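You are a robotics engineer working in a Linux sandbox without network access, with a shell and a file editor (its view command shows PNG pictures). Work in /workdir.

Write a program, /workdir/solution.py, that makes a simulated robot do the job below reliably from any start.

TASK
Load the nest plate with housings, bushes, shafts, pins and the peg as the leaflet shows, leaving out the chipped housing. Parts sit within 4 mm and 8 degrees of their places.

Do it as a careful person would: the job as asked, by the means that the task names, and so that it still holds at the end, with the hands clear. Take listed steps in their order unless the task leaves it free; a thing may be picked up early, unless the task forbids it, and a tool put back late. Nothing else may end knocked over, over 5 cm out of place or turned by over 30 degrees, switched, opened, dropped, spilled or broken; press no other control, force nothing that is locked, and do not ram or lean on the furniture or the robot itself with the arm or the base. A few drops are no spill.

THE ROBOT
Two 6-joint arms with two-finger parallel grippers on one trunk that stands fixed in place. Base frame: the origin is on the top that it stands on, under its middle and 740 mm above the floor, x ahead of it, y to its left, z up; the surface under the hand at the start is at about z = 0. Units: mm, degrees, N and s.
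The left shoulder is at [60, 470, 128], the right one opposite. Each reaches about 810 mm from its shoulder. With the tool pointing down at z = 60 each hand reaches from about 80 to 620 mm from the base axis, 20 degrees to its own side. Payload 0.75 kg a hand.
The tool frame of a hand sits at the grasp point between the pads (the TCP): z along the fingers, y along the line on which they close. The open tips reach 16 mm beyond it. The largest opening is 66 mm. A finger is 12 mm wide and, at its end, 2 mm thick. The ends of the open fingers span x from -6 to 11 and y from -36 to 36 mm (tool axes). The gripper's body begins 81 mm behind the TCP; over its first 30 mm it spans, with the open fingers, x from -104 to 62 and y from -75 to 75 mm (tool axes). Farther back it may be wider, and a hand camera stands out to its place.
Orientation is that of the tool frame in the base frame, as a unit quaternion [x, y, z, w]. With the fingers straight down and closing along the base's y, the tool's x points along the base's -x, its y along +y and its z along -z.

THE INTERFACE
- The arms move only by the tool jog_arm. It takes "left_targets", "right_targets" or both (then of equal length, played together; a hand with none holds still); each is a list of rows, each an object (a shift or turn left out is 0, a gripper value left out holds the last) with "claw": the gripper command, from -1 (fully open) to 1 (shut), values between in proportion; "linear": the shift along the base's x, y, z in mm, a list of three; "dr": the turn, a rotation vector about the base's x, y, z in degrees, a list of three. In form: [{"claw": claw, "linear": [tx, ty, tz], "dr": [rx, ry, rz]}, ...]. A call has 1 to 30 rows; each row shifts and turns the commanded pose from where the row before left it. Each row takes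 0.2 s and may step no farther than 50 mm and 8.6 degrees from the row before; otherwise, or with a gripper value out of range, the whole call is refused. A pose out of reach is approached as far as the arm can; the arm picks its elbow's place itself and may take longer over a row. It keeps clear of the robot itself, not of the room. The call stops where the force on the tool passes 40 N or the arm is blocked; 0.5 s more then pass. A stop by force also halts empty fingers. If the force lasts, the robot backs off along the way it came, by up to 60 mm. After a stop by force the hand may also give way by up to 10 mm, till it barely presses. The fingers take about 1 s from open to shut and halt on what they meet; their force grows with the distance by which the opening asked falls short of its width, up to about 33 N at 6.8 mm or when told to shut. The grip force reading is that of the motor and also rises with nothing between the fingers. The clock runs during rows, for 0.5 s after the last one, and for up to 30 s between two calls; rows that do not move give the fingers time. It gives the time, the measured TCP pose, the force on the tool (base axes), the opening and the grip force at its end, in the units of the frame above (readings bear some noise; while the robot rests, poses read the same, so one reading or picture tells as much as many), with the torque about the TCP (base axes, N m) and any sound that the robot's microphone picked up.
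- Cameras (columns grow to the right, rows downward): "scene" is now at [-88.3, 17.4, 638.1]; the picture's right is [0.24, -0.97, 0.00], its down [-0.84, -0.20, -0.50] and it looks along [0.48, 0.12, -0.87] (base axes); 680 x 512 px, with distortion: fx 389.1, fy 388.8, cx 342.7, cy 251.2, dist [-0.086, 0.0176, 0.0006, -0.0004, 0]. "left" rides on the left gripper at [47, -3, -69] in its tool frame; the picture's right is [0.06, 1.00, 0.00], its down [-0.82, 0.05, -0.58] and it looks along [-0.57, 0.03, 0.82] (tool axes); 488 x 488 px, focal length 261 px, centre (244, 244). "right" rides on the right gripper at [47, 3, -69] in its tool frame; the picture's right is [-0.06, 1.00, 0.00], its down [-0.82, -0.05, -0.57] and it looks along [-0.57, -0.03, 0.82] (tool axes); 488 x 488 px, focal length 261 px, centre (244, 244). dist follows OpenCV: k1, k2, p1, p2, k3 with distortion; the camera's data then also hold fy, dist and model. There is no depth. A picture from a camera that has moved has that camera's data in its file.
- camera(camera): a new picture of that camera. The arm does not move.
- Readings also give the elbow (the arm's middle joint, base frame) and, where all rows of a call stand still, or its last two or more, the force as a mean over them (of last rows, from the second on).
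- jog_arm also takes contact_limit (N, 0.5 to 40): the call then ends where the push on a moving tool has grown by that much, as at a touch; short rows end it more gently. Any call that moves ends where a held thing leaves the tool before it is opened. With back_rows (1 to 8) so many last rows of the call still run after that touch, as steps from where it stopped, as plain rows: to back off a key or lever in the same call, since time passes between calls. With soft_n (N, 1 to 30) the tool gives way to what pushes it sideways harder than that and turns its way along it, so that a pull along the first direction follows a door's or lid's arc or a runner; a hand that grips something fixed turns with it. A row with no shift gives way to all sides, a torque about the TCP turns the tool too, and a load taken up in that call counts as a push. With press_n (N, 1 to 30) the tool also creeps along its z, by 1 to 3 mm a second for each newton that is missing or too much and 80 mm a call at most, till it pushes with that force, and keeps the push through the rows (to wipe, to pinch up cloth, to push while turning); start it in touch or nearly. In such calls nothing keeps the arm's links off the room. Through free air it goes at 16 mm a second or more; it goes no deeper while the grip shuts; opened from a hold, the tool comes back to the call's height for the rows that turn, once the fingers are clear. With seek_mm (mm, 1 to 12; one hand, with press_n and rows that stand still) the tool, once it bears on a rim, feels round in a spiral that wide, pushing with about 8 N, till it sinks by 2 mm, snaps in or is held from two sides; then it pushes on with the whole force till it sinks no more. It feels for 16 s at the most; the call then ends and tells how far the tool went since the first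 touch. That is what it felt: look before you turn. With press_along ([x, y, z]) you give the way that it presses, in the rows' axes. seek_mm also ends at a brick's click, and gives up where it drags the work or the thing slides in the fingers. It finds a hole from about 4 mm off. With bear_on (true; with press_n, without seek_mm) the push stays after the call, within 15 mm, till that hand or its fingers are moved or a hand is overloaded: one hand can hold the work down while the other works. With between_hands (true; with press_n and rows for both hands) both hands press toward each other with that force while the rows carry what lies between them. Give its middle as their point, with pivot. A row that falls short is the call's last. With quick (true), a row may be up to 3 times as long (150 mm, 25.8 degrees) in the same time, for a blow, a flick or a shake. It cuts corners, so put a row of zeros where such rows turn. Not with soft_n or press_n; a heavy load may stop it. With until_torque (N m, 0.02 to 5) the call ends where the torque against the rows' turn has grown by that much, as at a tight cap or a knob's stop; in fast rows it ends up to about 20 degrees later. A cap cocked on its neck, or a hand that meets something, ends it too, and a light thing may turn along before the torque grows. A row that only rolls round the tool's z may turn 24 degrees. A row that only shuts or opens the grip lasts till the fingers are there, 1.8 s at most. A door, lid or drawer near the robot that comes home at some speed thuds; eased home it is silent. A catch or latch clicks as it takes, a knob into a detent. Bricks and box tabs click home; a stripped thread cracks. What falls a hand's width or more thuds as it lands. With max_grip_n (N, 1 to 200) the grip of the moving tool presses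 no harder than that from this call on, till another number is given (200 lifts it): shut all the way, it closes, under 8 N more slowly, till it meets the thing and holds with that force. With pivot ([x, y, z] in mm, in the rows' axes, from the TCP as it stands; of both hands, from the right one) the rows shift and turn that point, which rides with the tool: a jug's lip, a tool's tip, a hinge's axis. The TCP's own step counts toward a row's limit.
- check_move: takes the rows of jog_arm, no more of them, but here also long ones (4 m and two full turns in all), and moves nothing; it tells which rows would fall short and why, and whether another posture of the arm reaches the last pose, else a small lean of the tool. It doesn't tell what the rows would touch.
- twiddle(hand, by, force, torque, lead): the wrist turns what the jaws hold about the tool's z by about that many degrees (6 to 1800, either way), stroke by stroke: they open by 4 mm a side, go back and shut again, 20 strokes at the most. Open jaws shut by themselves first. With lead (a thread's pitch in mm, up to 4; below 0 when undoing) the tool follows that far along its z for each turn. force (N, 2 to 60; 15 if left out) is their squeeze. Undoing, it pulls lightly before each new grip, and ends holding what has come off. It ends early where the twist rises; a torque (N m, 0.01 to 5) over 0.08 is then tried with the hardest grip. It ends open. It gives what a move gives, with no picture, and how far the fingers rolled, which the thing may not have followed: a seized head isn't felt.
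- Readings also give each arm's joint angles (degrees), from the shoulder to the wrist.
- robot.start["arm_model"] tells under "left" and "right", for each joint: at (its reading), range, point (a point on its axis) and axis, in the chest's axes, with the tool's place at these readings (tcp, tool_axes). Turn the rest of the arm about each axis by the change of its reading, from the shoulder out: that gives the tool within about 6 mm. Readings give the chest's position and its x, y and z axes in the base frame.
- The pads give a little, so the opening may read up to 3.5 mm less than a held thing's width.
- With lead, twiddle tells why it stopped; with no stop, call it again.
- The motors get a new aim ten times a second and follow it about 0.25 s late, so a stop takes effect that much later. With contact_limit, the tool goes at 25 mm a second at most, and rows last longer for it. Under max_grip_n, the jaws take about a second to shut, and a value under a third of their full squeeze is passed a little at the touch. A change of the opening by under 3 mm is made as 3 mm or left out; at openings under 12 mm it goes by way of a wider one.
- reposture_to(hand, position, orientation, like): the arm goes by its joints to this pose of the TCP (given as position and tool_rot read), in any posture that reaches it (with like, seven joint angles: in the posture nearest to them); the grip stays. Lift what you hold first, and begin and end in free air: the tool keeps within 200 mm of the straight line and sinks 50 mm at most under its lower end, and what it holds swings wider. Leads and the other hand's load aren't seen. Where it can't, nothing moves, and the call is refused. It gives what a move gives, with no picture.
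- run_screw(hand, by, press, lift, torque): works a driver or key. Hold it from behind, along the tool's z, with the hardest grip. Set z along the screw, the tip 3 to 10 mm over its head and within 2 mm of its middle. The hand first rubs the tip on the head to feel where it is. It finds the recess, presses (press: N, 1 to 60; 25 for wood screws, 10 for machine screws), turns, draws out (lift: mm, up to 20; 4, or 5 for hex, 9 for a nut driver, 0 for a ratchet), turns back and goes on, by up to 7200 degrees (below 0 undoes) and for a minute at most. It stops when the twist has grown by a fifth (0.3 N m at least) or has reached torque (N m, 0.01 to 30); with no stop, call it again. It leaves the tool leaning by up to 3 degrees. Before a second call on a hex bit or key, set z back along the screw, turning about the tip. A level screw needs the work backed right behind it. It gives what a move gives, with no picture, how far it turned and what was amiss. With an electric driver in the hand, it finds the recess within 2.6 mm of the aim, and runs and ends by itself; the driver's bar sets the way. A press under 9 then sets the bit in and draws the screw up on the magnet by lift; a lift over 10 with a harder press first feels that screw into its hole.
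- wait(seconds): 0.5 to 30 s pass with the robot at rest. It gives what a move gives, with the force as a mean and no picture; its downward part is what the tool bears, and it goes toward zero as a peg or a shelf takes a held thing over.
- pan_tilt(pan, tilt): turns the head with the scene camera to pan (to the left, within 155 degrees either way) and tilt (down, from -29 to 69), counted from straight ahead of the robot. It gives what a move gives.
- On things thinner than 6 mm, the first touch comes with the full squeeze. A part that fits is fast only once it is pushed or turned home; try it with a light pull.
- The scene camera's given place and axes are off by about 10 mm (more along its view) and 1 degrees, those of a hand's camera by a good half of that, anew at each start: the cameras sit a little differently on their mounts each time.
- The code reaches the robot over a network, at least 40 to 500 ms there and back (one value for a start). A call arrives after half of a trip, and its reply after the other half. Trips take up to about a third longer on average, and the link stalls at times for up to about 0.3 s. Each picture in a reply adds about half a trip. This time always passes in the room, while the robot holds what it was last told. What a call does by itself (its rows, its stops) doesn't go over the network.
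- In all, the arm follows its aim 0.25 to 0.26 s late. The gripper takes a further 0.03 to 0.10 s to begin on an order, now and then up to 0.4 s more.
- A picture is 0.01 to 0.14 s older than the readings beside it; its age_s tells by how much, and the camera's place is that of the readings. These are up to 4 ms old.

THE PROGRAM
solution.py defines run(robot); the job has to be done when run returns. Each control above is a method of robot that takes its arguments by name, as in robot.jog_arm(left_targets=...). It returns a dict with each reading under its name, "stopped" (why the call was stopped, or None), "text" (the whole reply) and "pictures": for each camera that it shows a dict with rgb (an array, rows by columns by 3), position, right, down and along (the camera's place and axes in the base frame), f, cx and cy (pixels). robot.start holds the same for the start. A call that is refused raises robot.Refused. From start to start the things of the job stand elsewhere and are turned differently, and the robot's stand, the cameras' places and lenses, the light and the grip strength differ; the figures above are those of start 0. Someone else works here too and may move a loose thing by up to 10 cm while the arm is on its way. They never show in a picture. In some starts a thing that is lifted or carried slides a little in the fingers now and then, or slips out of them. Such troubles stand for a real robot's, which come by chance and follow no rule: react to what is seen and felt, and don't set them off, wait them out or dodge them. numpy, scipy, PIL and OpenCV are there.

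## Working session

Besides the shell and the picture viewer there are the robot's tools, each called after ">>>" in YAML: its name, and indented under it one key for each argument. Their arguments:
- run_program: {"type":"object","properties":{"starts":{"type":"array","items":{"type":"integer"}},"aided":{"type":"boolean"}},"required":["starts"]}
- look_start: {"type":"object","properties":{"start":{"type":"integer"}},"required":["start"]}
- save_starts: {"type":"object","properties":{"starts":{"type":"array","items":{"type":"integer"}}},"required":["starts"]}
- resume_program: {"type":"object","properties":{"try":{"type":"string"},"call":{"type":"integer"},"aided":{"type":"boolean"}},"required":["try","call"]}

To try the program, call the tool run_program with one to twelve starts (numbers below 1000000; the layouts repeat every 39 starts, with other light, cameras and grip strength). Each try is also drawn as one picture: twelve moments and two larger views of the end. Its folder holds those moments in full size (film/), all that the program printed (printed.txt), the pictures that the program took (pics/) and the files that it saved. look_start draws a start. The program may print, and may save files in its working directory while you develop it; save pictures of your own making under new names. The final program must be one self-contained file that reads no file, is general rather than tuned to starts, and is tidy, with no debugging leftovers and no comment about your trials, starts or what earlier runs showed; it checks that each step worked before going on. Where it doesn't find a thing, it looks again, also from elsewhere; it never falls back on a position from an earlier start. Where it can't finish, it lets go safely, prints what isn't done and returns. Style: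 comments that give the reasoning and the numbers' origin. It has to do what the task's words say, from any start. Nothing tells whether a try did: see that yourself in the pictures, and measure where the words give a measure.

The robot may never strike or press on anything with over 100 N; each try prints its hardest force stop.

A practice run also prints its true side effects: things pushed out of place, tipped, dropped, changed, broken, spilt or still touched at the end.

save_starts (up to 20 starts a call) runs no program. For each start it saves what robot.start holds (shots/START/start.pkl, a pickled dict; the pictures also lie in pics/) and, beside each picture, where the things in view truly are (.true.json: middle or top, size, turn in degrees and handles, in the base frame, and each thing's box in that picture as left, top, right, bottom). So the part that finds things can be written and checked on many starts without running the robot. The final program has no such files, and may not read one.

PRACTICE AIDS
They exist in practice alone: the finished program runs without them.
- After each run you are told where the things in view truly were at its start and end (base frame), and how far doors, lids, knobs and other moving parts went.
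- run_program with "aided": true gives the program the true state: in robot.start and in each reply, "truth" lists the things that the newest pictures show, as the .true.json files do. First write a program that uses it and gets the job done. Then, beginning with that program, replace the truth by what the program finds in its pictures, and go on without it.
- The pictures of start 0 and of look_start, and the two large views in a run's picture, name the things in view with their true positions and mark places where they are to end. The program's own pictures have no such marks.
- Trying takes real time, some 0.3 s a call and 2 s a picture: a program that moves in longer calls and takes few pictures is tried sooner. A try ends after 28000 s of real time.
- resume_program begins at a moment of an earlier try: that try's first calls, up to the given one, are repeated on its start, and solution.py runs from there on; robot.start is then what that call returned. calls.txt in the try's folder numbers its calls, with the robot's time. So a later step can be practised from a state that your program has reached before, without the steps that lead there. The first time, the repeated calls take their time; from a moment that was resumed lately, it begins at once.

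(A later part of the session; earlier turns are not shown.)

View /workdir/w/a.jpg

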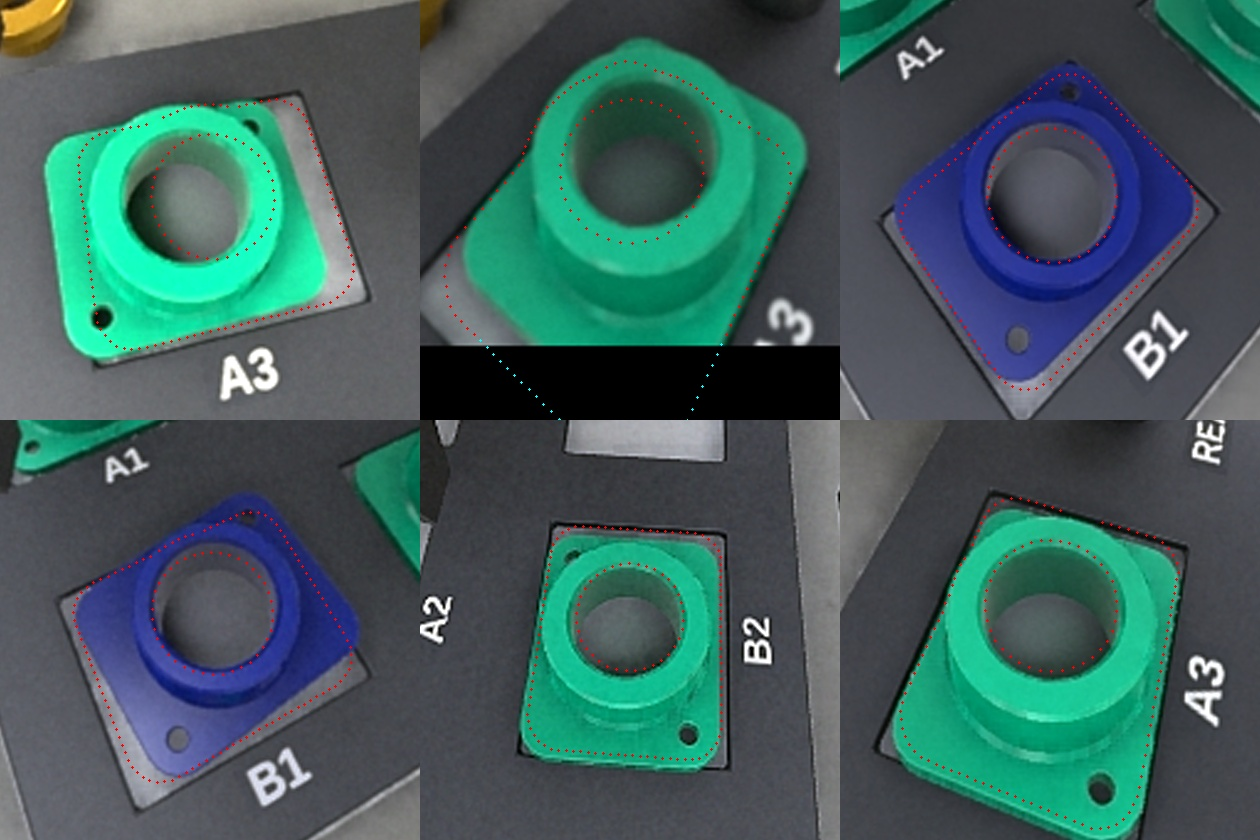

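```bash
cd /workdir; ls; wc -l src/*.py; cat build.py; diff -r src /tmp/src_035 && echo same
```

```text
__pycache__
build.py
pics
runs
shots
solution.py
src
start0
w
   113 src/10_geometry.py
   186 src/20_arm.py
   199 src/30_view.py
   191 src/40_shapes.py
   119 src/50_room.py
    71 src/60_calibration.py
   326 src/65_finding.py
   291 src/70_planning.py
   644 src/80_job.py
  2140 total
import sys,glob
parts=sorted(glob.glob('/workdir/src/*.py'))+sys.argv[1:]
text=''.join(open(p).read() for p in parts).rstrip()+'\n'
if not sys.argv[1:]: text=''.join(l for l in text.splitlines(True) if not l.rstrip().endswith('#D'))
open('/workdir/solution.py','w').write(text)
same
```

```bash
cd /workdir; cat src/70_planning.py
```

```text
# ---------------------------------------------------------------- planning

# The leaflet's steps in their order: which kind of part, into what, and in which nests.
GREEN_NESTS, BLUE_NESTS = ("A1", "A3", "B2"), ("A2", "B1", "B3")
STEPS = {GREEN: (None, GREEN_NESTS), BLUE: (None, BLUE_NESTS), BUSH: (GREEN, GREEN_NESTS),
         SHAFT: (BUSH, GREEN_NESTS), PIN: (BLUE, BLUE_NESTS), PEG: (None, ("READY",))}
# Above the plate's top: where a seated part's foot is, and the mouth of the hole that it stands in.
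# Housings, shafts and pins stand on the pockets' floor; bushes and peg hang by flange and head.
LEVELS = {GREEN: (-1.8, 0.0), BLUE: (-1.8, 0.0), BUSH: (3.8, 18.2), SHAFT: (-1.8, 25.8), PIN: (-1.8, 21.2),
          PEG: (2.0, 16.0)}

PAD = np.array([4.3, 0.0, 8.0])  # the middle of the pads' ends, in the tool frame
SPINS = np.arange(0, 360, 15)
# Tilting the fingers outward adds up to 100 mm of reach. The last three only serve to get round an
# obstacle on the bench; with them the camera would not see both a held part and its seat.
TILTS = (0, 15, 30, 45, -15, -30)
# The lean of a housing that lies on a long side of its flange and the rim of its boss. On a short
# side its centre of gravity is right over that rim, and it rolls on to its head.
PROPPED = {GREEN: 104, BLUE: 108}

# Where a part is to go: a nest (None for a spot on the bench), its pose there, the height of the
# hole's mouth, and the part that has the hole.
Seat = collections.namedtuple("Seat", "nest frame mouth host")
# The tool's poses where it takes a part and where it lets go, and what lies between the fingers.
Plan = collections.namedtuple("Plan", "cost arm pick place width")
NO_PLAN = Plan(np.inf, None, None, None, None)


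def seat_on(plate, kind, nest, host):
    spot = placed(plate, Plate.NESTS.get(nest, Plate.SOCKET)) if host is None else host.frame[:3, 3]
    top = plate[2, 3] if host is None else host.frame[2, 3] - LEVELS[host.kind][0]
    foot, mouth = LEVELS[kind]
    return Seat(nest, standing(*spot[:2], top + foot, yaw_of(plate) + 90), top + mouth, host)


def seat_in(bench, kind, nest):
    hosts = [thing for thing in bench.in_nest(nest) if thing.kind is STEPS[kind][0]]
    return seat_on(bench.plate, kind, nest, hosts[0] if hosts else None)


def open_seats(bench, kind):
    """The seats that are ready for a part of that kind and still lack it."""
    host, nests = STEPS[kind]
    seats = [seat_in(bench, kind, nest) for nest in nests if kind not in [thing.kind for thing in bench.in_nest(nest)]]
    return [seat for seat in seats if seat.host or not host]


def seated_shape(kind):
    foot, mouth = LEVELS[kind]
    return BUSH_TOP if kind is BUSH else kind.shape.above(mouth - foot)


def sits_in(seat, kind, frame):
    """Is a part at this pose home? The limits lie between a seat's play and the task's 4 mm and 8 degrees."""
    miss = placed(frame, kind.height / 2 * UP) - placed(seat.frame, kind.height / 2 * UP)
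    turn = wrapped(yaw_of(frame) - yaw_of(seat.frame), kind.period) if kind.period else 0
    return np.hypot(*miss[:2]) < 3.5 and -5 < miss[2] < 2.5 and lean_of(frame) < 4 and abs(turn) < 5


def shows_through(views, kind, bodies, seat):
    """How much of the host's coloured rim is seen where a shaft or pin in its hole would hide it, from 0 to 1."""
    rim = circle((kind.width + seat.host.kind.width) / 4, seat.mouth, 72) + seat.frame[:3, 3] * [1, 1, 0]
    shares = []
    for view in views:
        pixels = view.project(rim)
        behind = view.shows(pixels) & ~view.without(bodies, 0).shows(pixels)
        shares += list(sample(view.tint(seat.host.kind.tint), pixels)[behind])
    return sum(shares) / max(len(shares), 1)


def seen_in(bench, views, kind, seat):
    """The pose of a part of that kind if the pictures show it home in a seat, else None.

    The outline is held level and at the seat's height, so that a part caught on a rim does not match it.
    """
    shape = seated_shape(kind)
    middle = np.vstack(shape.bodies_at(seat.frame)).mean(0)
    others = [thing for thing in bench.things if (thing.seat, thing.kind) != (seat.nest, kind)]
    views = [view.without([body for thing in others for body in thing.bodies
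                           if np.linalg.norm(thing.middle - view.eye) < np.linalg.norm(middle - view.eye)])
             for view in views]
    spread = [1.5, 1.5, 0.3, 0.2, 0.2, 3] if kind.period else [1.5, 1.5, 0.6, 0.6, 0.6, 0.01]
    frame, sureness, _ = fit(views, shape, seat.frame, spread, (5, 3, 2, 2), pose(kind.height / 2 * UP))
    shares = np.array([visible(view, shape.bodies_at(frame)) for view in views])
    if shares.sum() < 0.35 * max(len(views), 1):
        return None
    if not shape.tint:
        # An empty seat's own edges support up to half of an outline that has no colour to go by.
        sureness = (sureness + shares @ [outlined(view, shape, frame) for view in views] / shares.sum()) / 2
    if kind in (SHAFT, PIN):
        # Behind an empty hole all of the rim shows. A polished shaft mirrors up to half as much of its bush.
        sureness *= shows_through(views, kind, shape.bodies_at(frame), seat) < 0.75
    elif kind is BUSH:
        sureness *= max(share_of(view, "brass", view.project(placed(frame, circle(13.5, 22)))) for view in views) > 0.2
    trace("  seen", kind.name, seat.nest, step_between(seat.frame, frame), sureness, shares)  #D
    return frame if sureness > 0.57 and sits_in(seat, kind, frame) else None


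def opening_for(width):
    """7 mm on either side leave room for the arm's errors, and keep the fingers off the neighbours."""
    return min(width + 14, OPEN)


def grasp(kind, frame, spin, tilt):
    """The tool's pose on a part. Tilted tips reach a little lower, so they take hold higher."""
    return hand_pose(placed(frame, kind.grip * UP) + abs(tilt) / 20 * UP, yaw_of(frame) + spin, tilt) @ pose(-PAD)


def above(tool, lowest):
    """The pose raised until a point now at the height lowest clears everything."""
    return shifted(tool, max(0.0, OVER_ALL - lowest) * UP)


def stance(arm, tool, lowest, points, obstacles, least=3.0):
    """The cost of a pose that the hand comes straight down to, with at least that much room round its points."""
    cost, points = max(strain(arm, tool), strain(arm, above(tool, lowest))), placed(tool, points)
    if cost == np.inf or points[:, 2].min() < 1.5:
        return np.inf
    room = clearance(points, obstacles)  # nothing overhangs, so the way down is no tighter than its end
    # Glare, a blind spot or a snag may be why a try failed, so the next one comes from another side.
    cost += 2 * sum(apart(tool, other) < 40 and abs(wrapped(heading_of(tool) - heading_of(other))) < 25
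                    for other in arm.shunned)
    return cost + (max(0, 18 - room) / 5) ** 2 if room > least else np.inf


def stances(arm, kind, frame, obstacles):
    """For each tilt and spin, the cost of holding a part that stands at this pose."""
    if apart(frame, pose(arm.shoulder)) > 760:
        return np.full((len(TILTS), len(SPINS)), np.inf)
    points = gripper_points(opening_for(kind.width))
    return np.array([[stance(arm, grasp(kind, frame, spin, tilt), frame[2, 3], points, obstacles) + (tilt / 18) ** 2
                      for spin in SPINS] for tilt in TILTS])


def best_pair(arm, kind, start, picks, goal, places, period):
    """The cheapest grasp that suits both ends. A round part may be set down with any spin."""
    matching = (SPINS[:, None] - SPINS) % (period or 1) == 0
    costs = np.where(matching, picks[:, :, None] + places[:, None, :], np.inf)
    i, j, k = np.unravel_index(costs.argmin(), costs.shape)
    return Plan(costs[i, j, k], arm, grasp(kind, start, SPINS[j], TILTS[i]), grasp(kind, goal, SPINS[k], TILTS[i]),
                kind.width)


def seat_stances(bench, arm, kind, seat, movers):
    costs = stances(arm, kind, seat.frame, bench.obstacles(*movers, *bench.in_nest(seat.nest)))
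    if seat.nest:
        costs[3:] = np.inf
    return costs


def plan_move(bench, arm, thing, seat):
    picks = stances(arm, thing.kind, thing.frame, bench.obstacles(thing))
    places = seat_stances(bench, arm, thing.kind, seat, [thing])
    return best_pair(arm, thing.kind, thing.frame, picks, seat.frame, places, seat.nest and thing.kind.period)


def free_spots(bench, thing, middle, arms):
    """Seats on the bare bench round a spot that all those arms reach, the nearest and roomiest first."""
    obstacles, spots = bench.obstacles(thing), grid(range(70, 600, 20), range(-470, 480, 20), [0])
    for arm in arms:
        spots = spots[np.linalg.norm((spots - arm.shoulder)[:, :2], axis=1) < 640]
    rooms = np.array([clearance(spot[None], obstacles) for spot in spots])
    order = np.argsort(np.linalg.norm(spots[:, :2] - middle[:2], axis=1) - 4 * np.minimum(rooms, 70))
    return [Seat(None, pose(spots[i]), 0.0, None) for i in order if rooms[i] > thing.kind.width / 2 + 25][:10]


def next_move(bench, arms, things, seats):
    """Share the parts out among the seats; returns the easiest move of that as (arm, part, seat), or None.

    Where no one grasp suits both ends, the part is put on the bench, to be taken anew by the same or the other arm.
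    """
    kind, costs, ways = things[0].kind, np.full((len(things), len(seats)), 1e6), {}
    picks = {(arm, i): stances(arm, kind, thing.frame, bench.obstacles(thing))
             for arm in arms for i, thing in enumerate(things)}
    places = {(arm, j): seat_stances(bench, arm, kind, seat, things) for arm in arms for j, seat in enumerate(seats)}
    for (giver, i), (taker, j) in itertools.product(picks, places):
        direct = best_pair(giver, kind, pose(), picks[giver, i], pose(), places[taker, j], kind.period).cost
        relayed = picks[giver, i].min() + places[taker, j].min() + 12
        for cost, second in ((direct if giver is taker else np.inf, None), (relayed, taker)):
            if cost + 2 * things[i].setbacks < costs[i, j]:
                costs[i, j], ways[i, j] = cost + 2 * things[i].setbacks, (giver, second)
    for i, j in sorted(zip(*linear_sum_assignment(costs)), key=costs.__getitem__):
        if (i, j) not in ways:
            break
        giver, taker = ways[i, j]
        if taker is None:
            return giver, things[i], seats[j]
        options, middle = [], (190, 0) if taker is not giver else (330, giver.shoulder[1] / 2)
        for spot in free_spots(bench, things[i], middle, (giver, taker)):
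            stand_in = Thing(kind, spot.frame, 1.0, 0.0)
            cost = plan_move(bench, giver, things[i], spot).cost + plan_move(bench, taker, stand_in, seats[j]).cost
            options.append((cost, spot))
        cost, spot = min(options, key=lambda option: option[0], default=(np.inf, None))
        if cost < np.inf:
            return giver, things[i], spot
    return None


def plan_aside(bench, arm, thing, held, width, tilt):
    """The easiest pose at that tilt in which a held part rests on a free spot of the bench."""
    obstacles, points, plans = bench.obstacles(thing), gripper_points(opening_for(width)), [NO_PLAN]
    # Both this arm and the regrasp that follows have it easiest about 400 mm from the shoulder.
    middle = arm.shoulder + 400 * about_z(polar(arm, pose(thing.middle))[1])[:, 0]
    for spot in free_spots(bench, thing, middle, [arm]):
        for heading in SPINS:
            tool = hand_pose((0, 0, 0), heading, tilt)
            body = np.vstack(thing.kind.shape.bodies_at(tool @ held))
            tool = shifted(tool, spot.frame[:3, 3] - np.r_[body[:, :2].mean(0), body[:, 2].min()])
            cost = stance(arm, tool, 0, points, obstacles)
            if cost < np.inf and abs(lean_of(tool @ held) - 90) < 45:
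                # To stand a lying part up, the hand will have to face its top, with the tips drawn back.
                regrasp = hand_pose(placed(spot.frame, 20 * UP), bearing((tool @ held)[:3, 2]), -40) @ pose(-PAD)
                cost += min(stance(arm, regrasp, 0, points, obstacles), 12)
            plans.append(Plan(cost, arm, None, tool, width))
    return min(plans, key=lambda plan: plan.cost)


def handles(thing, goal):
    """Where level fingers can take a fallen part to bring it to the lean goal.

    Yields the part's pose, the hand's heading, the grip's height on the part, the width there,
    and the part's lean toward that heading.
    """
    kind, frame, slack = thing.kind, thing.frame, np.sin(np.radians(FALLEN))
    if kind.period and lean_of(frame) > 45:
        # The flange would bar the way to the boss, so it is taken itself, across either pair of its sides.
        sizes, axes = np.ptp(FLANGE, axis=0), [0] if goal == PROPPED[kind] else [0, 1]
        ways = [(frame, bearing(frame[:3, axis]) + turn, sizes[2] / 2, sizes[axis])
                for axis in axes for turn in (90, -90) if abs(frame[2, axis]) < slack]
    else:
        ends, grips = [frame], [kind.grip]
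        if kind in REVERSIBLE:
            ends, grips = [frame, upside_down(kind, frame)], [kind.grip, kind.height - 10]
        ways = [(end, bearing(end[:3, 2]) + spin, grip, kind.width) for end in ends for grip in grips for spin in SPINS
                if abs(np.linalg.norm(end[:2, 2]) * np.sin(np.radians(spin))) < slack]
    for end, heading, grip, width in ways:
        yield end, heading, grip, width, bearing([end[2, 2], end[:3, 2] @ about_z(heading)[:, 0]])
    if goal == 90 and abs(lean_of(frame) - 90) < 25 and not kind.period and kind.height < OPEN - 6:
        # What has rolled up against something can still be taken away by its two ends.
        for turn in (90, -90):
            yield frame, bearing(frame[:3, 2]) + turn, kind.height / 2, kind.height, 90


def plan_righting(bench, arms, thing):
    """How to stand a fallen part up on the bench or, if no grasp allows that, to lay it where one will.

    The hand tips by the change of the part's lean between taking it and setting it down; beyond
    -40 and 50 degrees its cameras would touch the bench. A housing let go at 30 degrees falls upright.
    """
    obstacles = bench.obstacles(thing)
    goals = (0, 30, PROPPED[thing.kind]) if thing.kind in PROPPED else (0, 90)
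    for goal in (*goals, lean_of(thing.frame)):
        picks = []
        for arm, handle, end_tilt in itertools.product(arms, handles(thing, goal), range(-40, 51, 10)):
            frame, heading, grip, width, lean = handle
            points = gripper_points(opening_for(width))
            for tilt in {end_tilt - wrapped(lean - side * goal) for side in (1, -1)}:
                # The tips reach 7 to 9 mm below the pads; they must still get past the part's middle.
                for rise in (0, 2, 4, 5.5, 8) if -46 < tilt < 56 else ():
                    tool = hand_pose(placed(frame, grip * UP) + rise * UP, heading, tilt) @ pose(-PAD)
                    cost = (stance(arm, tool, 0, points, obstacles, 1.5) + (tilt ** 2 + end_tilt ** 2) / 900
                            + rise ** 2 / 5 + abs(grip - thing.kind.grip) / 6)
                    if cost < np.inf:
                        picks.append((cost, arm, tool, frame, width, end_tilt))
        for _, arm, tool, frame, width, end_tilt in sorted(picks, key=lambda pick: pick[0]):
            plan = plan_aside(bench, arm, thing, inverse(tool) @ frame, width, end_tilt)
            if plan.cost < np.inf:
                thing.frame = frame
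                return plan._replace(pick=tool)
    return NO_PLAN


def plan_shove(bench, arms, thing):
    """How shut fingers can push a lying part by its end, along what it has rolled up against and a little off it."""
    obstacles, points, body, plans = bench.obstacles(thing), gripper_points(0), np.vstack(thing.bodies), [NO_PLAN]
    level = max(body[:, 2].min(), bench.floor(thing.middle))
    for end, veer in itertools.product((thing.frame, upside_down(thing.kind, thing.frame)), (-10, 0, 10)):
        # Tilted by 25 degrees with the tips leading, the fingers meet the end 5 mm up, after 5 mm of the way.
        way = standing(*end[:2, 3], level + 14, bearing(end[:3, 2]) + veer)
        shift = 70 * way[:3, 0]
        rooms = np.array([clearance(body + share * shift + UP, obstacles) for share in (0.5, 1, 2)])
        if not rooms[:2].all():
            continue
        for arm, aside, (turn, tilt) in itertools.product(arms, (-3, -1.5, 0, 1.5, 3), ((0, 25), (180, -25))):
            start = hand_pose(placed(way, [-13, aside, 0]), yaw_of(way) + turn, tilt) @ pose(-PAD)
            costs = [stance(arm, shifted(start, share * shift), 0, points, obstacles, 0) for share in (0, 0.5, 1)]
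            cost = np.mean(costs) + 4 * sum(ramp(rooms, 30, 0)) + (aside / 2) ** 2
            plans.append(Plan(cost, arm, start, shifted(start, shift), 0))
    return min(plans, key=lambda plan: plan.cost)
```

```bash
cd /workdir; cat src/80_job.py
```

```text
# ---------------------------------------------------------------- the job

# Looking at these spots, which are about 200 mm apart, the hands see all of the bench that they reach.
LOOKOUTS = [np.array([x, side * y, 0]) for side in (1, -1)
            for x, y in ((330, 250), (520, 130), (560, 400), (400, 600), (150, 640), (130, 230), (250, 60), (80, 110))]
# A calculation that a picture gives nothing to go on is a setback like any other.
TROUBLES = (Setback, ValueError)


def aligned(tool, held, frame, period):
    """The tool pose, with the least turn from this one, that brings the held part upright to that pose."""
    part = tool @ held
    righting = Rotation.align_vectors([UP], [part[:3, 2]])[0].as_matrix()
    rotation = about_z(wrapped(yaw_of(frame) - bearing(righting @ part[:3, 0]), period) if period else 0) @ righting
    return pose(frame[:3, 3] - rotation @ part[:3, 3], rotation) @ tool


def lowest_point(thing, frame):
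    return np.vstack(thing.kind.shape.bodies_at(frame))[:, 2].min()


def hovering(tool):
    """The pose raised until the fingertips, which reach up to 18 mm below the TCP, clear everything."""
    return above(tool, tool[2, 3] - 18)


class Job:
    def __init__(self, robot):
        self.robot, self.arms = robot, [Arm(robot, side) for side in SHOULDERS]
        self.bench, self.working, self.head_error = None, None, pose()
        # The part that is being moved, until it is seen to rest again, and its pose in the tool frame
        # as it was taken and as last seen.
        self.load, self.taken, self.held = None, None, None
        self.missing = []  # parts to be looked for, each as its kind and last known place
        self.mishap = None  # where a part fell that has not been found since
        self.searches = collections.Counter()  # for each kind, how many there were since one last went missing
        self.troubled = False  # something may have upset the plate since it was last reviewed
        self.reviewed = False  # nothing has been added to the plate since then
        self.bumped = False  # a hand has met something that was not thought to be there

    # ---- getting about

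    @staticmethod
    def parking(arm):
        """Beside the shoulder and so high that the arm hides nothing of the bench from the head."""
        side = np.sign(arm.shoulder[1])
        return hand_pose([270, 520 * side, 320], 15 * side)

    def holds(self, arm):
        return self.load is not None and arm.opening == 0 and arm.width > 5

    def roomy(self, tool):
        return clearance(placed(tool, gripper_points(OPEN)), self.bench.fixtures) > 15

    def travel(self, arm, goal, opening=None):
        """Go high over the bench, and arrive with the fingers at that opening. One arm works at a time."""
        if self.working is not arm:
            self.park()
            self.working = arm
        load = self.load.kind.shape.bodies_at(self.held) if self.holds(arm) else []
        lowest = placed(arm.tool, np.vstack([gripper_points(arm.width), *load]))[:, 2].min()
        if lowest < OVER_ALL - 8:
            arm.move(above(arm.tool, lowest))
        if opening and opening < arm.opening:
            arm.set_fingers(opening)
        elif opening and self.roomy(arm.tool):
            arm.opening = opening
        points = np.vstack([gripper_points(max(arm.opening, arm.width)), *load])
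        for _ in range(2):
            if not arm.command_known:
                arm.reset_to(arm.command)
            if arm.follow(paced(route(arm, goal, points, self.bench.obstacles()), 35)):
                break
        else:
            raise Setback(f"the {arm.side} arm fell short of its goal")
        if opening and opening != arm.opening:
            arm.set_fingers(opening)

    def park(self):
        if self.working:
            self.travel(self.working, self.parking(self.working))
            self.working = None

    # ---- looking

    def head_view(self, pan):
        self.robot.pan_tilt(pan=pan, tilt=58)
        picture = self.robot.camera(camera="scene")["pictures"]["scene"]
        return View(picture, camera_pose(picture) @ self.head_error)

    def correct_head(self, view, plate):
        """The plate's known pose corrects that of the head camera, which is some 10 mm and a degree off."""
        seen = fit([view], Plate(), shifted(best_match(view, Plate.pattern(), plate, (32, 32, 0))[0], Plate.TOP * UP),
                   [10, 10, 10, 0.5, 0.5, 2], (4, 2.5, 2, 2)).frame
        change = inverse(view.frame) @ plate @ inverse(seen) @ view.frame
        view.frame, self.head_error = view.frame @ change, self.head_error @ change

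    def find_leaflet(self, view, plate):
        """The leaflet's pose and the pegboard behind it, or None."""
        leaflet, score = best_match(view, leaflet_pattern(), plate @ standing(220, 0), (144, 304, 24))
        trace("leaflet", leaflet[:2, 3], yaw_of(leaflet), score)  #D
        return (leaflet, wall_behind(view, leaflet)) if score > 0.5 else None

    def set_up(self):
        """Find plate and leaflet, calibrate both arms on the plate, and survey the bench."""
        for arm in self.arms:
            arm.reset_to(arm.joints_for(self.parking(arm)))
        for pan in (0, 25, -25):
            overview = self.head_view(pan)
            plate, score = best_match(overview, Plate.pattern(), standing(320, 0), (176, 448, 32))
            if score > 0.7:
                plate = shifted(plate, Plate.TOP * UP)
                self.correct_head(overview, plate)
                if background := self.find_leaflet(overview, plate):
                    self.bench = Bench(plate, *background)
                    break
        else:
            raise Setback("the plate or the leaflet is not in sight")
        sightings, views = [], []
        unknown_parts = [Obstacle(pose(), (2000, 2000), 0, SHAFT.height + 5)]
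        for arm in self.arms:
            for viewpoint in VIEWPOINTS:
                tool = facing(arm, plate[:3, 3], *viewpoint, self.bench.obstacles() + unknown_parts)
                if tool is not None and sum(s.arm is arm for s in sightings) < 5:
                    self.travel(arm, tool)
                    views.append((arm, arm.joints, arm.look()))
                    sightings += sight_plate(arm, views[-1][2], plate)
                    plate = calibrate(self.arms, sightings, plate)
            if sum(s.arm is arm for s in sightings) < 3:
                raise Setback(f"the {arm.side} hand's camera does not make out the plate")
            self.park()
            sightings += sight_fingertips(arm, arm.look())
        plate = calibrate(self.arms, sightings, plate)
        trace("calibrated", plate[:2, 3], yaw_of(plate), [(s.arm.side[0], int(s.of_plate)) for s in sightings])  #D
        self.correct_head(overview, plate)
        self.bench.plate = plate
        self.survey_from_head()
        for arm, joints, view in views:
            view.frame = arm.camera_at(joints, arm.errors)
            self.bench.scan(view, plate[:2, 3], 300)

    def survey_from_head(self):
        """Look all over the bench, beginning with the leaflet, whose stand is loose too."""
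        self.park()
        self.bumped, bench = False, self.bench
        for pan, y, reach in ((0, 0, 480), (40, 400, 380), (-40, -400, 380)):
            view = self.head_view(pan)
            if pan == 0:
                bench.leaflet, bench.wall = self.find_leaflet(view, bench.plate) or (bench.leaflet, bench.wall)
            bench.scan(view, np.array([360, y]), np.array([420, reach]))

    def views_of(self, arm, spot, swings, distance, height):
        """Pictures of a spot with a hand camera, from those of the sides that the arm can get to."""
        views = []
        for swing in swings:
            tool = facing(arm, np.r_[spot[:2], 0], swing, distance, height, self.bench.obstacles())
            if tool is not None:
                with contextlib.suppress(NoWay):
                    self.travel(arm, tool, OPEN)
                    views.append(arm.look())
        return views

    def nearest_arm(self, spot):
        """The working arm is kept unless the other one is much nearer."""
        return min(self.arms, key=lambda arm: apart(pose(spot), pose(arm.shoulder)) - 80 * (arm is self.working))

    def candidates(self, kind):
        return [thing for thing in self.bench.loose(kind) if thing.whole is not False]

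    def views_round(self, spot):
        return self.views_of(self.nearest_arm(spot), spot, (-70, 0, 70), 50, 150)

    def hunt(self, kind, spot):
        """Look round a spot from three sides for a part that may lie in any way, even in a seat."""
        thing = None
        for centred_on_it in (False, True):
            views = self.views_round(spot)
            trace("hunt", kind.name, spot, len(views))  #D
            for seat in open_seats(self.bench, kind):
                frame = seen_in(self.bench, views, kind, seat) if apart(seat.frame, pose(spot)) < 150 else None
                if frame is not None:
                    self.note_seated(Thing(kind, frame, 1.0, 0.0), seat)
                    return
            if not views:
                return
            earlier, thing = thing, self.bench.find_astray(views, kind, spot)
            if earlier and np.linalg.norm(earlier.middle - thing.middle) < 15 and earlier.rating > thing.rating:
                thing = earlier  # both looks show the same part, and the first shows it better
            # Clutter rates up to 0.15. The fingers hide part of a picture, so a find off its middle gets a second look.
            plain = apart(pose(thing.middle), pose(spot)) < 40 and thing.rating > SURE
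            if plain or centred_on_it or thing.rating < 0.2:
                break
            spot = thing.middle * [1, 1, 0]
        if thing.rating > 0.35:
            seats = [seat for seat in open_seats(self.bench, kind) if sits_in(seat, kind, thing.frame)]
            if seats:
                self.note_seated(thing, seats[0])
            else:
                self.bench.things.append(thing)
        for view in views:
            self.bench.scan(view, spot[:2], 150)

    def lacking(self, kind):
        return len(self.candidates(kind)) < len(open_seats(self.bench, kind))

    def search(self, kind):
        """Look again until enough parts of a kind are known: from the head, then all over with the hands."""
        # What glare or a neighbour hid from one search may be plain from 50 mm aside.
        lookouts = [spot + np.array([50, 50, 0]) * (0, 1, -1)[self.searches[kind]] for spot in LOOKOUTS]
        self.searches[kind] += 1
        side = self.working.shoulder[1] if self.working else 0
        self.survey_from_head()
        if self.mishap is None:
            # A part that merely was overlooked stands upright, and one picture finds it.
            # The arm that worked last begins, as parts are laid out near one another.
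            spots = sorted(lookouts, key=lambda spot: spot[1] * side < 0)
            for spot in spots:
                if self.lacking(kind):
                    for view in self.views_of(self.arms[int(spot[1] < 0)], spot, [0], 60, 190):
                        self.bench.scan(view, spot[:2], 200)
        else:
            spots = sorted(lookouts, key=lambda spot: np.linalg.norm(spot - self.mishap))
        for spot in spots:
            if self.lacking(kind):
                self.hunt(kind, spot)

    def unseen(self, stack, views):
        """Measure a nest's parts anew, from the bottom up; returns those that are not seen home."""
        lost = []
        for thing in stack:
            seat = seat_in(self.bench, thing.kind, thing.seat)
            # A shaft hides most of its bush, which cannot go anywhere without it.
            covered = thing.kind is BUSH and thing is not stack[-1]
            frame = seat.frame if covered else seen_in(self.bench, views, thing.kind, seat)
            if frame is None:
                lost.append(thing)
            else:
                thing.frame = standing(*frame[:2, 3], seat.frame[2, 3], yaw_of(frame))
        return lost

    def review(self):
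        """Look the plate over. A part that is not seen home, even from close by, counts as missing."""
        stacks = [sorted(self.bench.in_nest(nest), key=lambda thing: list(STEPS).index(thing.kind))
                  for nest in [*Plate.NESTS, "READY"] if self.bench.in_nest(nest)]
        overview = self.views_round(placed(self.bench.plate, Plate.CORNERS.mean(0))) if stacks else []
        trace("review", len(overview))  #D
        for stack in stacks:
            doubtful = self.unseen(stack, overview)
            for thing in self.unseen(stack, self.views_round(stack[0].middle)) if doubtful else []:
                if thing in doubtful:
                    self.miss(thing)
        self.troubled, self.reviewed = False, True

    def miss(self, thing):
        if thing in self.bench.things:
            self.bench.things.remove(thing)
        self.missing.append((thing.kind, thing.middle * [1, 1, 0]))
        self.searches[thing.kind] = 0

    def inspect(self, thing, view):
        """Tell whether a green housing is whole, from more sides if its boss hides a corner."""
        guess, corners = thing.frame, [None] * 4
        chipped = [other for other in self.bench.things if other.whole is False]
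        arms = sorted(self.arms, key=lambda arm: apart(guess, pose(arm.shoulder)))[:1 if chipped else 2]
        further = (other for arm in arms for swing in (70, -70, 0)
                   for other in self.views_of(arm, thing.middle, [swing], 30, 120))
        for view in itertools.chain([view], further):
            self.bench.scan(view, thing.middle, 100)
            if thing not in self.bench.things:
                return
            corners = [old if new is None else new for old, new in zip(corners, flange_corners(view, guess))]
            trace("corners", corners)  #D
            if False in corners or None not in corners:
                break
        # Only one housing is chipped: that settles a hidden corner, and a second chip puts the first in doubt.
        if False in corners:
            for other in chipped:
                other.whole = None
        elif None in corners and not chipped:
            raise Setback("a green housing could not be seen all round")
        thing.whole = False not in corners

    # ---- picking

    def descend(self, arm, point, spot, tolerance):
        """Lower a point of the tool to a spot, then trim with the wrist until it is within tolerance sideways."""
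        for trim in range(4):
            miss = spot - placed(arm.tool, point)
            if trim and np.hypot(*miss[:2]) < tolerance:
                break
            arm.move(shifted(arm.swung(point, spot), min(miss[2], 0) * UP), 10)
        trace("  descend", trim, spot - placed(arm.tool, point))  #D

    def hover(self, plan):
        """Go to above a part. Fingers that are wide open hide least of it, but there may be no room for that."""
< truncated lines 296-369 >
...f.mishap, self.troubled = thing.middle, True
        self.miss(thing)
        arm.move(plan.place, 3, free=False)
        arm.move(hovering(arm.tool))

    # ---- placing

    def sight_seat(self, view, kind, seat):
        """Measure a seat anew, by the part that has its hole or else by the plate; None if that is not seen."""
        plate = self.bench.plate
        if seat.host:
            host = seat.host.kind
            seat.host.frame = standing(*seat.host.frame[:2, 3], Plate.TOP + LEVELS[host][0], yaw_of(seat.host.frame))
            found = fit([view], seated_shape(host), seat.host.frame,
                        [2, 2, 0.3, 0.05, 0.05, 2 if host.period else 0.01])
            trace("  host", found.frame[:3, 3] - seat.host.frame[:3, 3], found.support, found.count)  #D
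            if found.support < 0.5:
                return None
            seat.host.frame = found.frame
            return seat_on(plate, kind, seat.nest, seat.host)
        view = view.without([body for thing in self.bench.things for body in thing.bodies])
        if kind is PEG:
            shape, centre = Socket(), pose(Plate.SOCKET)
        else:
            shape, centre = Plate([nest for nest in Plate.NESTS if not self.bench.in_nest(nest)]), pose()
        found = fit([view], shape, plate @ centre, [2, 2, 0.3, 0.1, 0.1, 0.3], (5, 3, 2, 2))
        trace("  seat", (found.frame @ inverse(centre))[:3, 3] - plate[:3, 3], found.support, found.count)  #D
        return seat_on(found.frame @ inverse(centre), kind, seat.nest, None) if found.support > 0.6 else None

    def sight_load(self, arm, shape):
        """Measure how the part sits in the fingers now; returns the rest of the picture."""
        kind = self.load.kind
        if not self.holds(arm):
            raise Setback(f"a {kind.name} slipped out of the fingers")
        view, guess = arm.look(), arm.tool @ self.taken
        # In the fingers a part mostly slides down and swings about the closing line, if it moves at all.
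        # For one that was taken lying, down has been ahead as well.
        pivot = inverse(guess) @ standing(*placed(arm.tool, PAD), heading_of(arm.tool))
        slides = range(0, int(kind.height - kind.grip) + 7, 3)
        found = best_fit([view], shape, [shifted(guess, -slide * UP) for slide in slides],
                         [2 if self.load.astray else 0.5, 0.5, 4, 0.4, 3, 1.5], (6, 3, 2, 2), pivot)
        if found.support < 0.5:
            # It may also roll along the pads. So loose a fit has to match much better to be believed.
            rolls = [guess @ pivot @ standing(ahead, 0, 0, yaw) @ inverse(pivot)
                     for ahead in (-8, -4, 0, 4, 8) for yaw in (-12, 0, 12)]
            rolled = best_fit([view], shape, rolls, [4, 0.5, 4, 0.4, 3, 10], (8, 6, 3, 2, 2), pivot)
            trace("  rolled", found.support, rolled.support)  #D
            found = rolled if rolled.support > 0.8 else found
        trace("  held", step_between(guess @ pivot, found.frame @ pivot), found.support, found.count)  #D
        if found.support > 0.5:
            self.held = inverse(arm.tool) @ found.frame
        return view.without(kind.shape.bodies_at(arm.tool @ self.held), 3)

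    def sight_both(self, arm, seat):
        """Measure the held part and its seat in one picture, so that the arm's errors cancel."""
        kind = self.load.kind
        return self.sight_seat(self.sight_load(arm, BUSH_TOP if kind is BUSH else kind.shape), kind, seat)

    def plunge(self, arm, aim, level, tolerance):
        """Lower the held part's foot to a level; False if something holds it up by more than the tolerance.

        The soft arm presses with about 1 N for each mm that it stays short. The chamfers are too
        rough to guide a part in, so one that bears on a rim is led round in small circles till it drops.
        """
        foot = self.held[:3, 3]
        arm.move(shifted(arm.swung(foot, aim), (level - placed(arm.tool, foot)[2]) * UP), 4, free=False)
        trace("  plunge", placed(arm.tool, foot) - np.r_[aim[:2], level])  #D
        if placed(arm.tool, foot)[2] > level + 3.5:
            # Pressing drifts the foot away from the arm, so the circles begin on the near side.
            ring = [aim + 2 * about_z(heading_of(arm.tool) + angle)[:, 0] for angle in range(180, 901, 45)]
            arm.follow([arm.swung(foot, spot) for spot in ring + [aim]], free=False)
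            trace("  wiggled", placed(arm.tool, foot) - np.r_[aim[:2], level])  #D
        return placed(arm.tool, foot)[2] < level + tolerance

    def insert(self, arm, seat, offset):
        """Line the part up over the mouth, aside by an offset, and lower it; returns the seat and if it went in."""
        kind = self.load.kind
        for height in (30, 14):
            tool = aligned(arm.tool, self.held, seat.frame, kind.period)
            arm.move(shifted(tool, (seat.mouth + height - seat.frame[2, 3]) * UP))
            seat = self.sight_both(arm, seat) or seat
        foot, aim = self.held[:3, 3], seat.frame[:3, 3] + about_z(heading_of(arm.tool)) @ np.r_[offset, 0]
        self.descend(arm, foot, np.r_[aim[:2], seat.mouth + 6], 0.6)
        # The fingertips stay above the mouth, so a bush, whose flange they reach past, drops the last of the way.
        tips = placed(arm.tool, np.vstack(finger_bodies(arm.width)))[:, 2].min() - placed(arm.tool, foot)[2]
        bottom = max(aim[2] - 1, seat.mouth + 1 - tips)
        # In stages, as a bush has a ledge 7.6 mm down its bore.
        for level in [level for level in (seat.mouth - 7, seat.mouth - 15) if level > bottom + 3] + [bottom]:
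            # Where it is the seat itself that stops a part, the arm's height may be 4 mm off besides.
            if not self.plunge(arm, aim, level, 6 if level < aim[2] else 3.5):
                arm.move(shifted(arm.tool, (seat.mouth + 8 - placed(arm.tool, foot)[2]) * UP), 8, free=False)
                return seat, False
        return seat, True

    def release(self, arm):
        """Let go where the part stands, and return a picture of it from above."""
        self.load.frame = arm.tool @ self.held
        arm.set_fingers(opening_for(arm.width + 1.5))
        arm.move(shifted(arm.tool, 25 * UP), 10)
        if self.roomy(hovering(arm.tool)):
            arm.opening = OPEN
        arm.move(hovering(arm.tool))
        return arm.look()

    def note_seated(self, thing, seat):
        thing.frame = standing(*thing.frame[:2, 3], seat.frame[2, 3], yaw_of(thing.frame))
        thing.seat, thing.astray, thing.whole, self.reviewed = seat.nest, False, True, False
        self.bench.things.append(thing)

    def seat_load(self, plan, seat):
        """Carry the held part to its seat, put it in, and see that it is home."""
        arm, thing, kind = plan.arm, self.load, self.load.kind
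        self.travel(arm, above(aligned(plan.place, self.held, seat.frame, kind.period), seat.frame[2, 3]))
        sighted = self.sight_both(arm, seat)
        if seat.host and not sighted and not self.reviewed:
            raise Setback(f"the {seat.host.kind.name} in {seat.nest} is not as it was left")
        seat = sighted or seat
        # The circles find a hole from 1.6 mm off; the offsets double that.
        for offset in ((0, 0), (0, 0), (-2, 0), (2, 0), (0, 2), (0, -2)):
            seat, inside = self.insert(arm, seat, offset)
            if inside:
                break
        else:
            raise Setback(f"a {kind.name} would not go into {seat.nest}")
        view = self.release(arm)
        seat = self.sight_seat(view.without(kind.shape.bodies_at(seat.frame), 3), kind, seat) or seat
        frame = seen_in(self.bench, [view], kind, seat)
        if frame is None:
            raise Setback(f"a {kind.name} does not seem to sit in {seat.nest}")
        thing.frame, self.load = frame, None
        self.note_seated(thing, seat)

    def set_down(self, plan):
        """Put the held part on the bare bench. Unless it is then seen to stand, it counts as missing."""
        arm, thing, kind = plan.arm, self.load, self.load.kind
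        self.travel(arm, above(plan.place, lowest_point(thing, plan.place @ self.held)))
        arm.move(shifted(plan.place, (28 - lowest_point(thing, plan.place @ self.held)) * UP))
        self.sight_load(arm, kind.shape)
        upright = lean_of(plan.place @ self.taken) < 15
        tool = aligned(arm.tool, self.held, arm.tool @ self.held, 0) if upright else arm.tool
        arm.move(shifted(tool, (10 - lowest_point(thing, tool @ self.held)) * UP))
        # 2.5 mm cover the error of the height, and press with as many newtons at most.
        arm.move(shifted(arm.tool, (-2.5 - lowest_point(thing, arm.tool @ self.held)) * UP), 4, free=False)
        view = self.bench.masked(self.release(arm), kind)
        frame, sureness = measure(view, kind, kind.shape, standing(*thing.frame[:2, 3], 0, yaw_of(thing.frame)))
        trace("  set down", frame[:3, 3] - thing.frame[:3, 3], lean_of(thing.frame), sureness)  #D
        self.load = None
        if upright and sureness > SURE:
            thing.frame, thing.rating, thing.astray = frame, sureness, False
            thing.distance = np.linalg.norm(thing.middle - view.eye)
            self.bench.things.append(thing)
        else:
            self.mishap = thing.middle
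            self.miss(thing)

    # ---- the steps

    def recover(self):
        """A move did not end as planned. A part that is still held is set down; any other is to be looked for."""
        arm, thing = self.working, self.load
        self.troubled = True
        if self.holds(arm):
            arm.set_fingers(0)  # emptied fingers take a second to shut
        if self.holds(arm):
            plans = (plan_aside(self.bench, arm, thing, self.held, arm.width, tilt)
                     for tilt in (polar(arm, arm.tool)[4], 0, 20))
            plan = next((plan for plan in plans if plan.arm), None)
            if not plan:
                raise Setback(f"there is no room to set a {thing.kind.name} down")
            self.set_down(plan)
            return
        if arm.opening == 0:
            thing.frame = arm.tool @ self.held
        self.load, self.mishap = None, thing.middle
        self.miss(thing)
        arm.move(hovering(arm.tool))

    def carry(self, arm, thing, seat):
        trace(thing.kind.name, arm.side, thing.frame[:2, 3], "->", seat.nest or seat.frame[:2, 3])  #D
        thing.setbacks += 1
        plan = self.approach(arm, thing, seat)
        trace("  plan", plan.cost, polar(arm, plan.pick), polar(arm, plan.place))  #D
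        self.pick(thing, plan)
        if seat.nest:
            self.seat_load(plan, seat)
        else:
            self.set_down(plan)
            thing.setbacks = 0

    def move_one(self, things):
        """Bring one of these parts on. One that has gone astray comes first, as it may be in the others' way."""
        fallen = [thing for thing in things if lean_of(thing.frame) > FALLEN]
        upright = [thing for thing in things if thing not in fallen]
        for thing in fallen:
            if (plan := plan_righting(self.bench, self.arms, thing)).arm:
                trace("righting", thing.kind.name, plan.cost, plan.arm.side, polar(plan.arm, plan.pick), polar(plan.arm, plan.place))  #D
                self.pick(thing, plan)
                return self.set_down(plan)
        for group in filter(None, ([thing for thing in upright if thing.astray], upright)):
            if move := next_move(self.bench, self.arms, group, open_seats(self.bench, group[0].kind)):
                return self.carry(*move)
        for thing in fallen:
            if (plan := plan_shove(self.bench, self.arms, thing)).arm:
                trace("righting by shove", thing.kind.name, plan.cost, plan.arm.side, polar(plan.arm, plan.pick), plan.place[:3, 3] - plan.pick[:3, 3])  #D
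                return self.shove(thing, plan)
        for thing in fallen or upright:
            self.miss(thing)
        raise Setback(f"no hand can get at a {things[0].kind.name}")

    def advance(self, kind):
        """Make the next move of that kind's step; False if no such part is to be found."""
        if not self.lacking(kind):
            self.mishap = None
        # After one search in vain the parts at hand are seated first, as they may hide the one that is lacking.
        if self.lacking(kind) and self.searches[kind] < (1 if self.candidates(kind) else 3):
            self.search(kind)
        elif self.candidates(kind):
            self.move_one(self.candidates(kind))
        else:
            return False
        return True

    def to_do(self):
        """What the plate still lacks, in the leaflet's order."""
        filled = [(thing.kind, thing.seat) for thing in self.bench.things] if self.bench else []
        return [(kind, nest) for kind, (_, nests) in STEPS.items() for nest in nests if (kind, nest) not in filled]

    def work(self):
        """Do the most urgent thing, over and over, until all is done or 40 of them bring no progress."""
        least, tries, ready = len(self.to_do()), 0, False
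        while tries < 40:
            try:
                if not ready:
                    tries += 13  # setting up gets three tries
                    self.set_up()
                    tries, ready = 0, True
                elif self.load:
                    self.recover()
                elif self.bumped:
                    self.survey_from_head()
                elif self.missing:
                    self.hunt(*self.missing.pop(0))
                elif self.troubled or (not self.reviewed and all(kind is PEG for kind, _ in self.to_do())):
                    self.review()  # the peg declares the plate ready, so that is looked over before as well as after
                elif not self.to_do() or not self.advance(self.to_do()[0][0]):
                    return
            except TROUBLES as setback:
                print(f"Looking again: {setback}.")
                if self.working:
                    self.working.shunned.append(self.working.tool)
                    self.bumped |= "force" in str(self.working.stopped) or "blocked" in str(self.working.stopped)
            tries = 0 if len(self.to_do()) < least else tries + 1
            least = min(least, len(self.to_do()))

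    def finish(self):
        """Put down what is held, take the hands away, and say how things stand."""
        for _ in range(3):
            try:
                if self.load:
                    self.recover()
                self.park()
                break
            except TROUBLES as setback:
                print(f"While clearing up: {setback}.")
        for kind, nest in self.to_do():
            print(f"Not done: no {kind.name} is seated in {nest}.")
        if not self.to_do():
            print("The plate is loaded." if self.reviewed else "The plate is loaded, but could not be looked over.")


def run(robot):
    job = Job(robot)
    try:
        job.work()
    finally:
        job.finish()
```

```bash
cd /workdir; sed -n 292,372p src/80_job.py
```

```text
        trace("  descend", trim, spot - placed(arm.tool, point))  #D

    def hover(self, plan):
        """Go to above a part. Fingers that are wide open hide least of it, but there may be no room for that."""
        goal = hovering(plan.pick)
        self.travel(plan.arm, goal, OPEN if self.roomy(goal) else opening_for(plan.width))

    def approach(self, arm, thing, seat):
        """Hover over a part, make sure of it and of its neighbours, and return the plan for it."""
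        self.hover(plan_move(self.bench, arm, thing, seat))
        view = arm.look()
        self.bench.scan(view, thing.middle, 130)
        if thing in self.bench.things and thing.whole is None:
            self.inspect(thing, view)
        if thing not in self.bench.things:
            if self.lacking(thing.kind):
                self.miss(thing)
            raise Setback(f"a {thing.kind.name} is not where it was")
        if thing.kind in (BUSH, PEG) and not thing.seen_round:
            # From above these look much alike either way up.
            upright, inverted = (measure(self.bench.masked(view, thing.kind), thing.kind, thing.kind.shape, frame)[1]
                                 for frame in (thing.frame, upside_down(thing.kind, thing.frame)))
            if inverted > upright - 0.05:
                self.miss(thing)
                raise Setback(f"a {thing.kind.name} may be standing on its head")
        plan = plan_move(self.bench, arm, thing, seat)
        if not thing.whole or plan.cost == np.inf:
            raise Setback("a chipped housing stays where it is" if not thing.whole else "no room for the fingers")
        return plan

    def pick(self, thing, plan):
        """Take the part and lift it clear of what it stood on."""
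        arm, kind = plan.arm, thing.kind
        change = step_between(arm.tool, hovering(plan.pick))
        if np.linalg.norm(change[:3]) > 15 or np.linalg.norm(change[3:]) > 8:
            self.hover(plan)
        self.bench.things.remove(thing)
        self.load, pad = thing, placed(plan.pick, PAD)
        # The last look is taken with the tips 8 mm over the part.
        arm.opening = opening_for(plan.width)
        arm.move(shifted(plan.pick, (np.vstack(thing.bodies)[:, 2].max() + 16 - pad[2]) * UP))
        shape = kind.shape if thing.astray else self.bench.resting(kind, thing.frame)[1]
        frame, sureness = measure(self.bench.masked(arm.look(), kind), kind, shape, thing.frame)
        trace("  close look", frame[:3, 3] - thing.frame[:3, 3], sureness)  #D
        if sureness < 0.35 or apart(frame, thing.frame) > 8:
            if not thing.astray:
                raise Setback(f"a {kind.name} has gone from under the hand")
            frame = thing.frame  # among other parts, one picture tells less than the three that found it
        pad, thing.frame = placed(frame @ inverse(thing.frame), pad), frame
        self.descend(arm, PAD, pad + 6 * UP, 1.5)
        arm.move(shifted(arm.swung(PAD, pad), (pad - placed(arm.tool, PAD)) * UP), 6)
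        trace("  grasp miss", placed(inverse(arm.tool), pad) - PAD)  #D
        if np.linalg.norm(pad - placed(arm.tool, PAD)) > 7:
            raise Setback(f"the hand does not get down to a {kind.name}")
        before, self.held = arm.tool, inverse(arm.tool) @ frame
        arm.set_fingers(0)
        trace("  width", arm.width)  #D
        # The pads give by about 1.5 mm.
        if abs(arm.width + 1.5 - plan.width) > 4:
            arm.set_fingers(opening_for(max(plan.width, arm.width)))
            raise Setback(f"the fingers missed a {kind.name}")
        # The hand creeps while it shuts. It then centres the part between the fingers and squares it to them.
        held = inverse(nudged(before, 0.7 * step_between(before, arm.tool))) @ frame
        squaring = turned(np.degrees(np.cross(held[:3, 2], held[:3, 2] * [1, 0, 1])))
        middle = placed(held, kind.height / 2 * UP)
        self.taken = self.held = pose(middle * [1, 0, 1], squaring) @ shifted(held, -middle)
        # Straight up and slowly at first, as a shaft stands 15 mm deep in its rack.
        arm.move(shifted(arm.tool, 22 * UP), 8, free=False)

    def shove(self, thing, plan):
        """Push a lying part out of a tight place. It may roll on, so it counts as missing."""
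        arm = plan.arm
        self.travel(arm, hovering(plan.pick), OPEN / 8)
        arm.set_fingers(0)
        self.descend(arm, PAD, placed(plan.pick, PAD) + 25 * UP, 1.0)
        arm.move(shifted(arm.tool, (plan.pick - arm.tool)[2, 3] * UP), 6, free=False)
        thing.frame = shifted(thing.frame, (plan.place - plan.pick)[:3, 3])
        self.mishap, self.troubled = thing.middle, True
        self.miss(thing)
        arm.move(plan.place, 3, free=False)
        arm.move(hovering(arm.tool))
```

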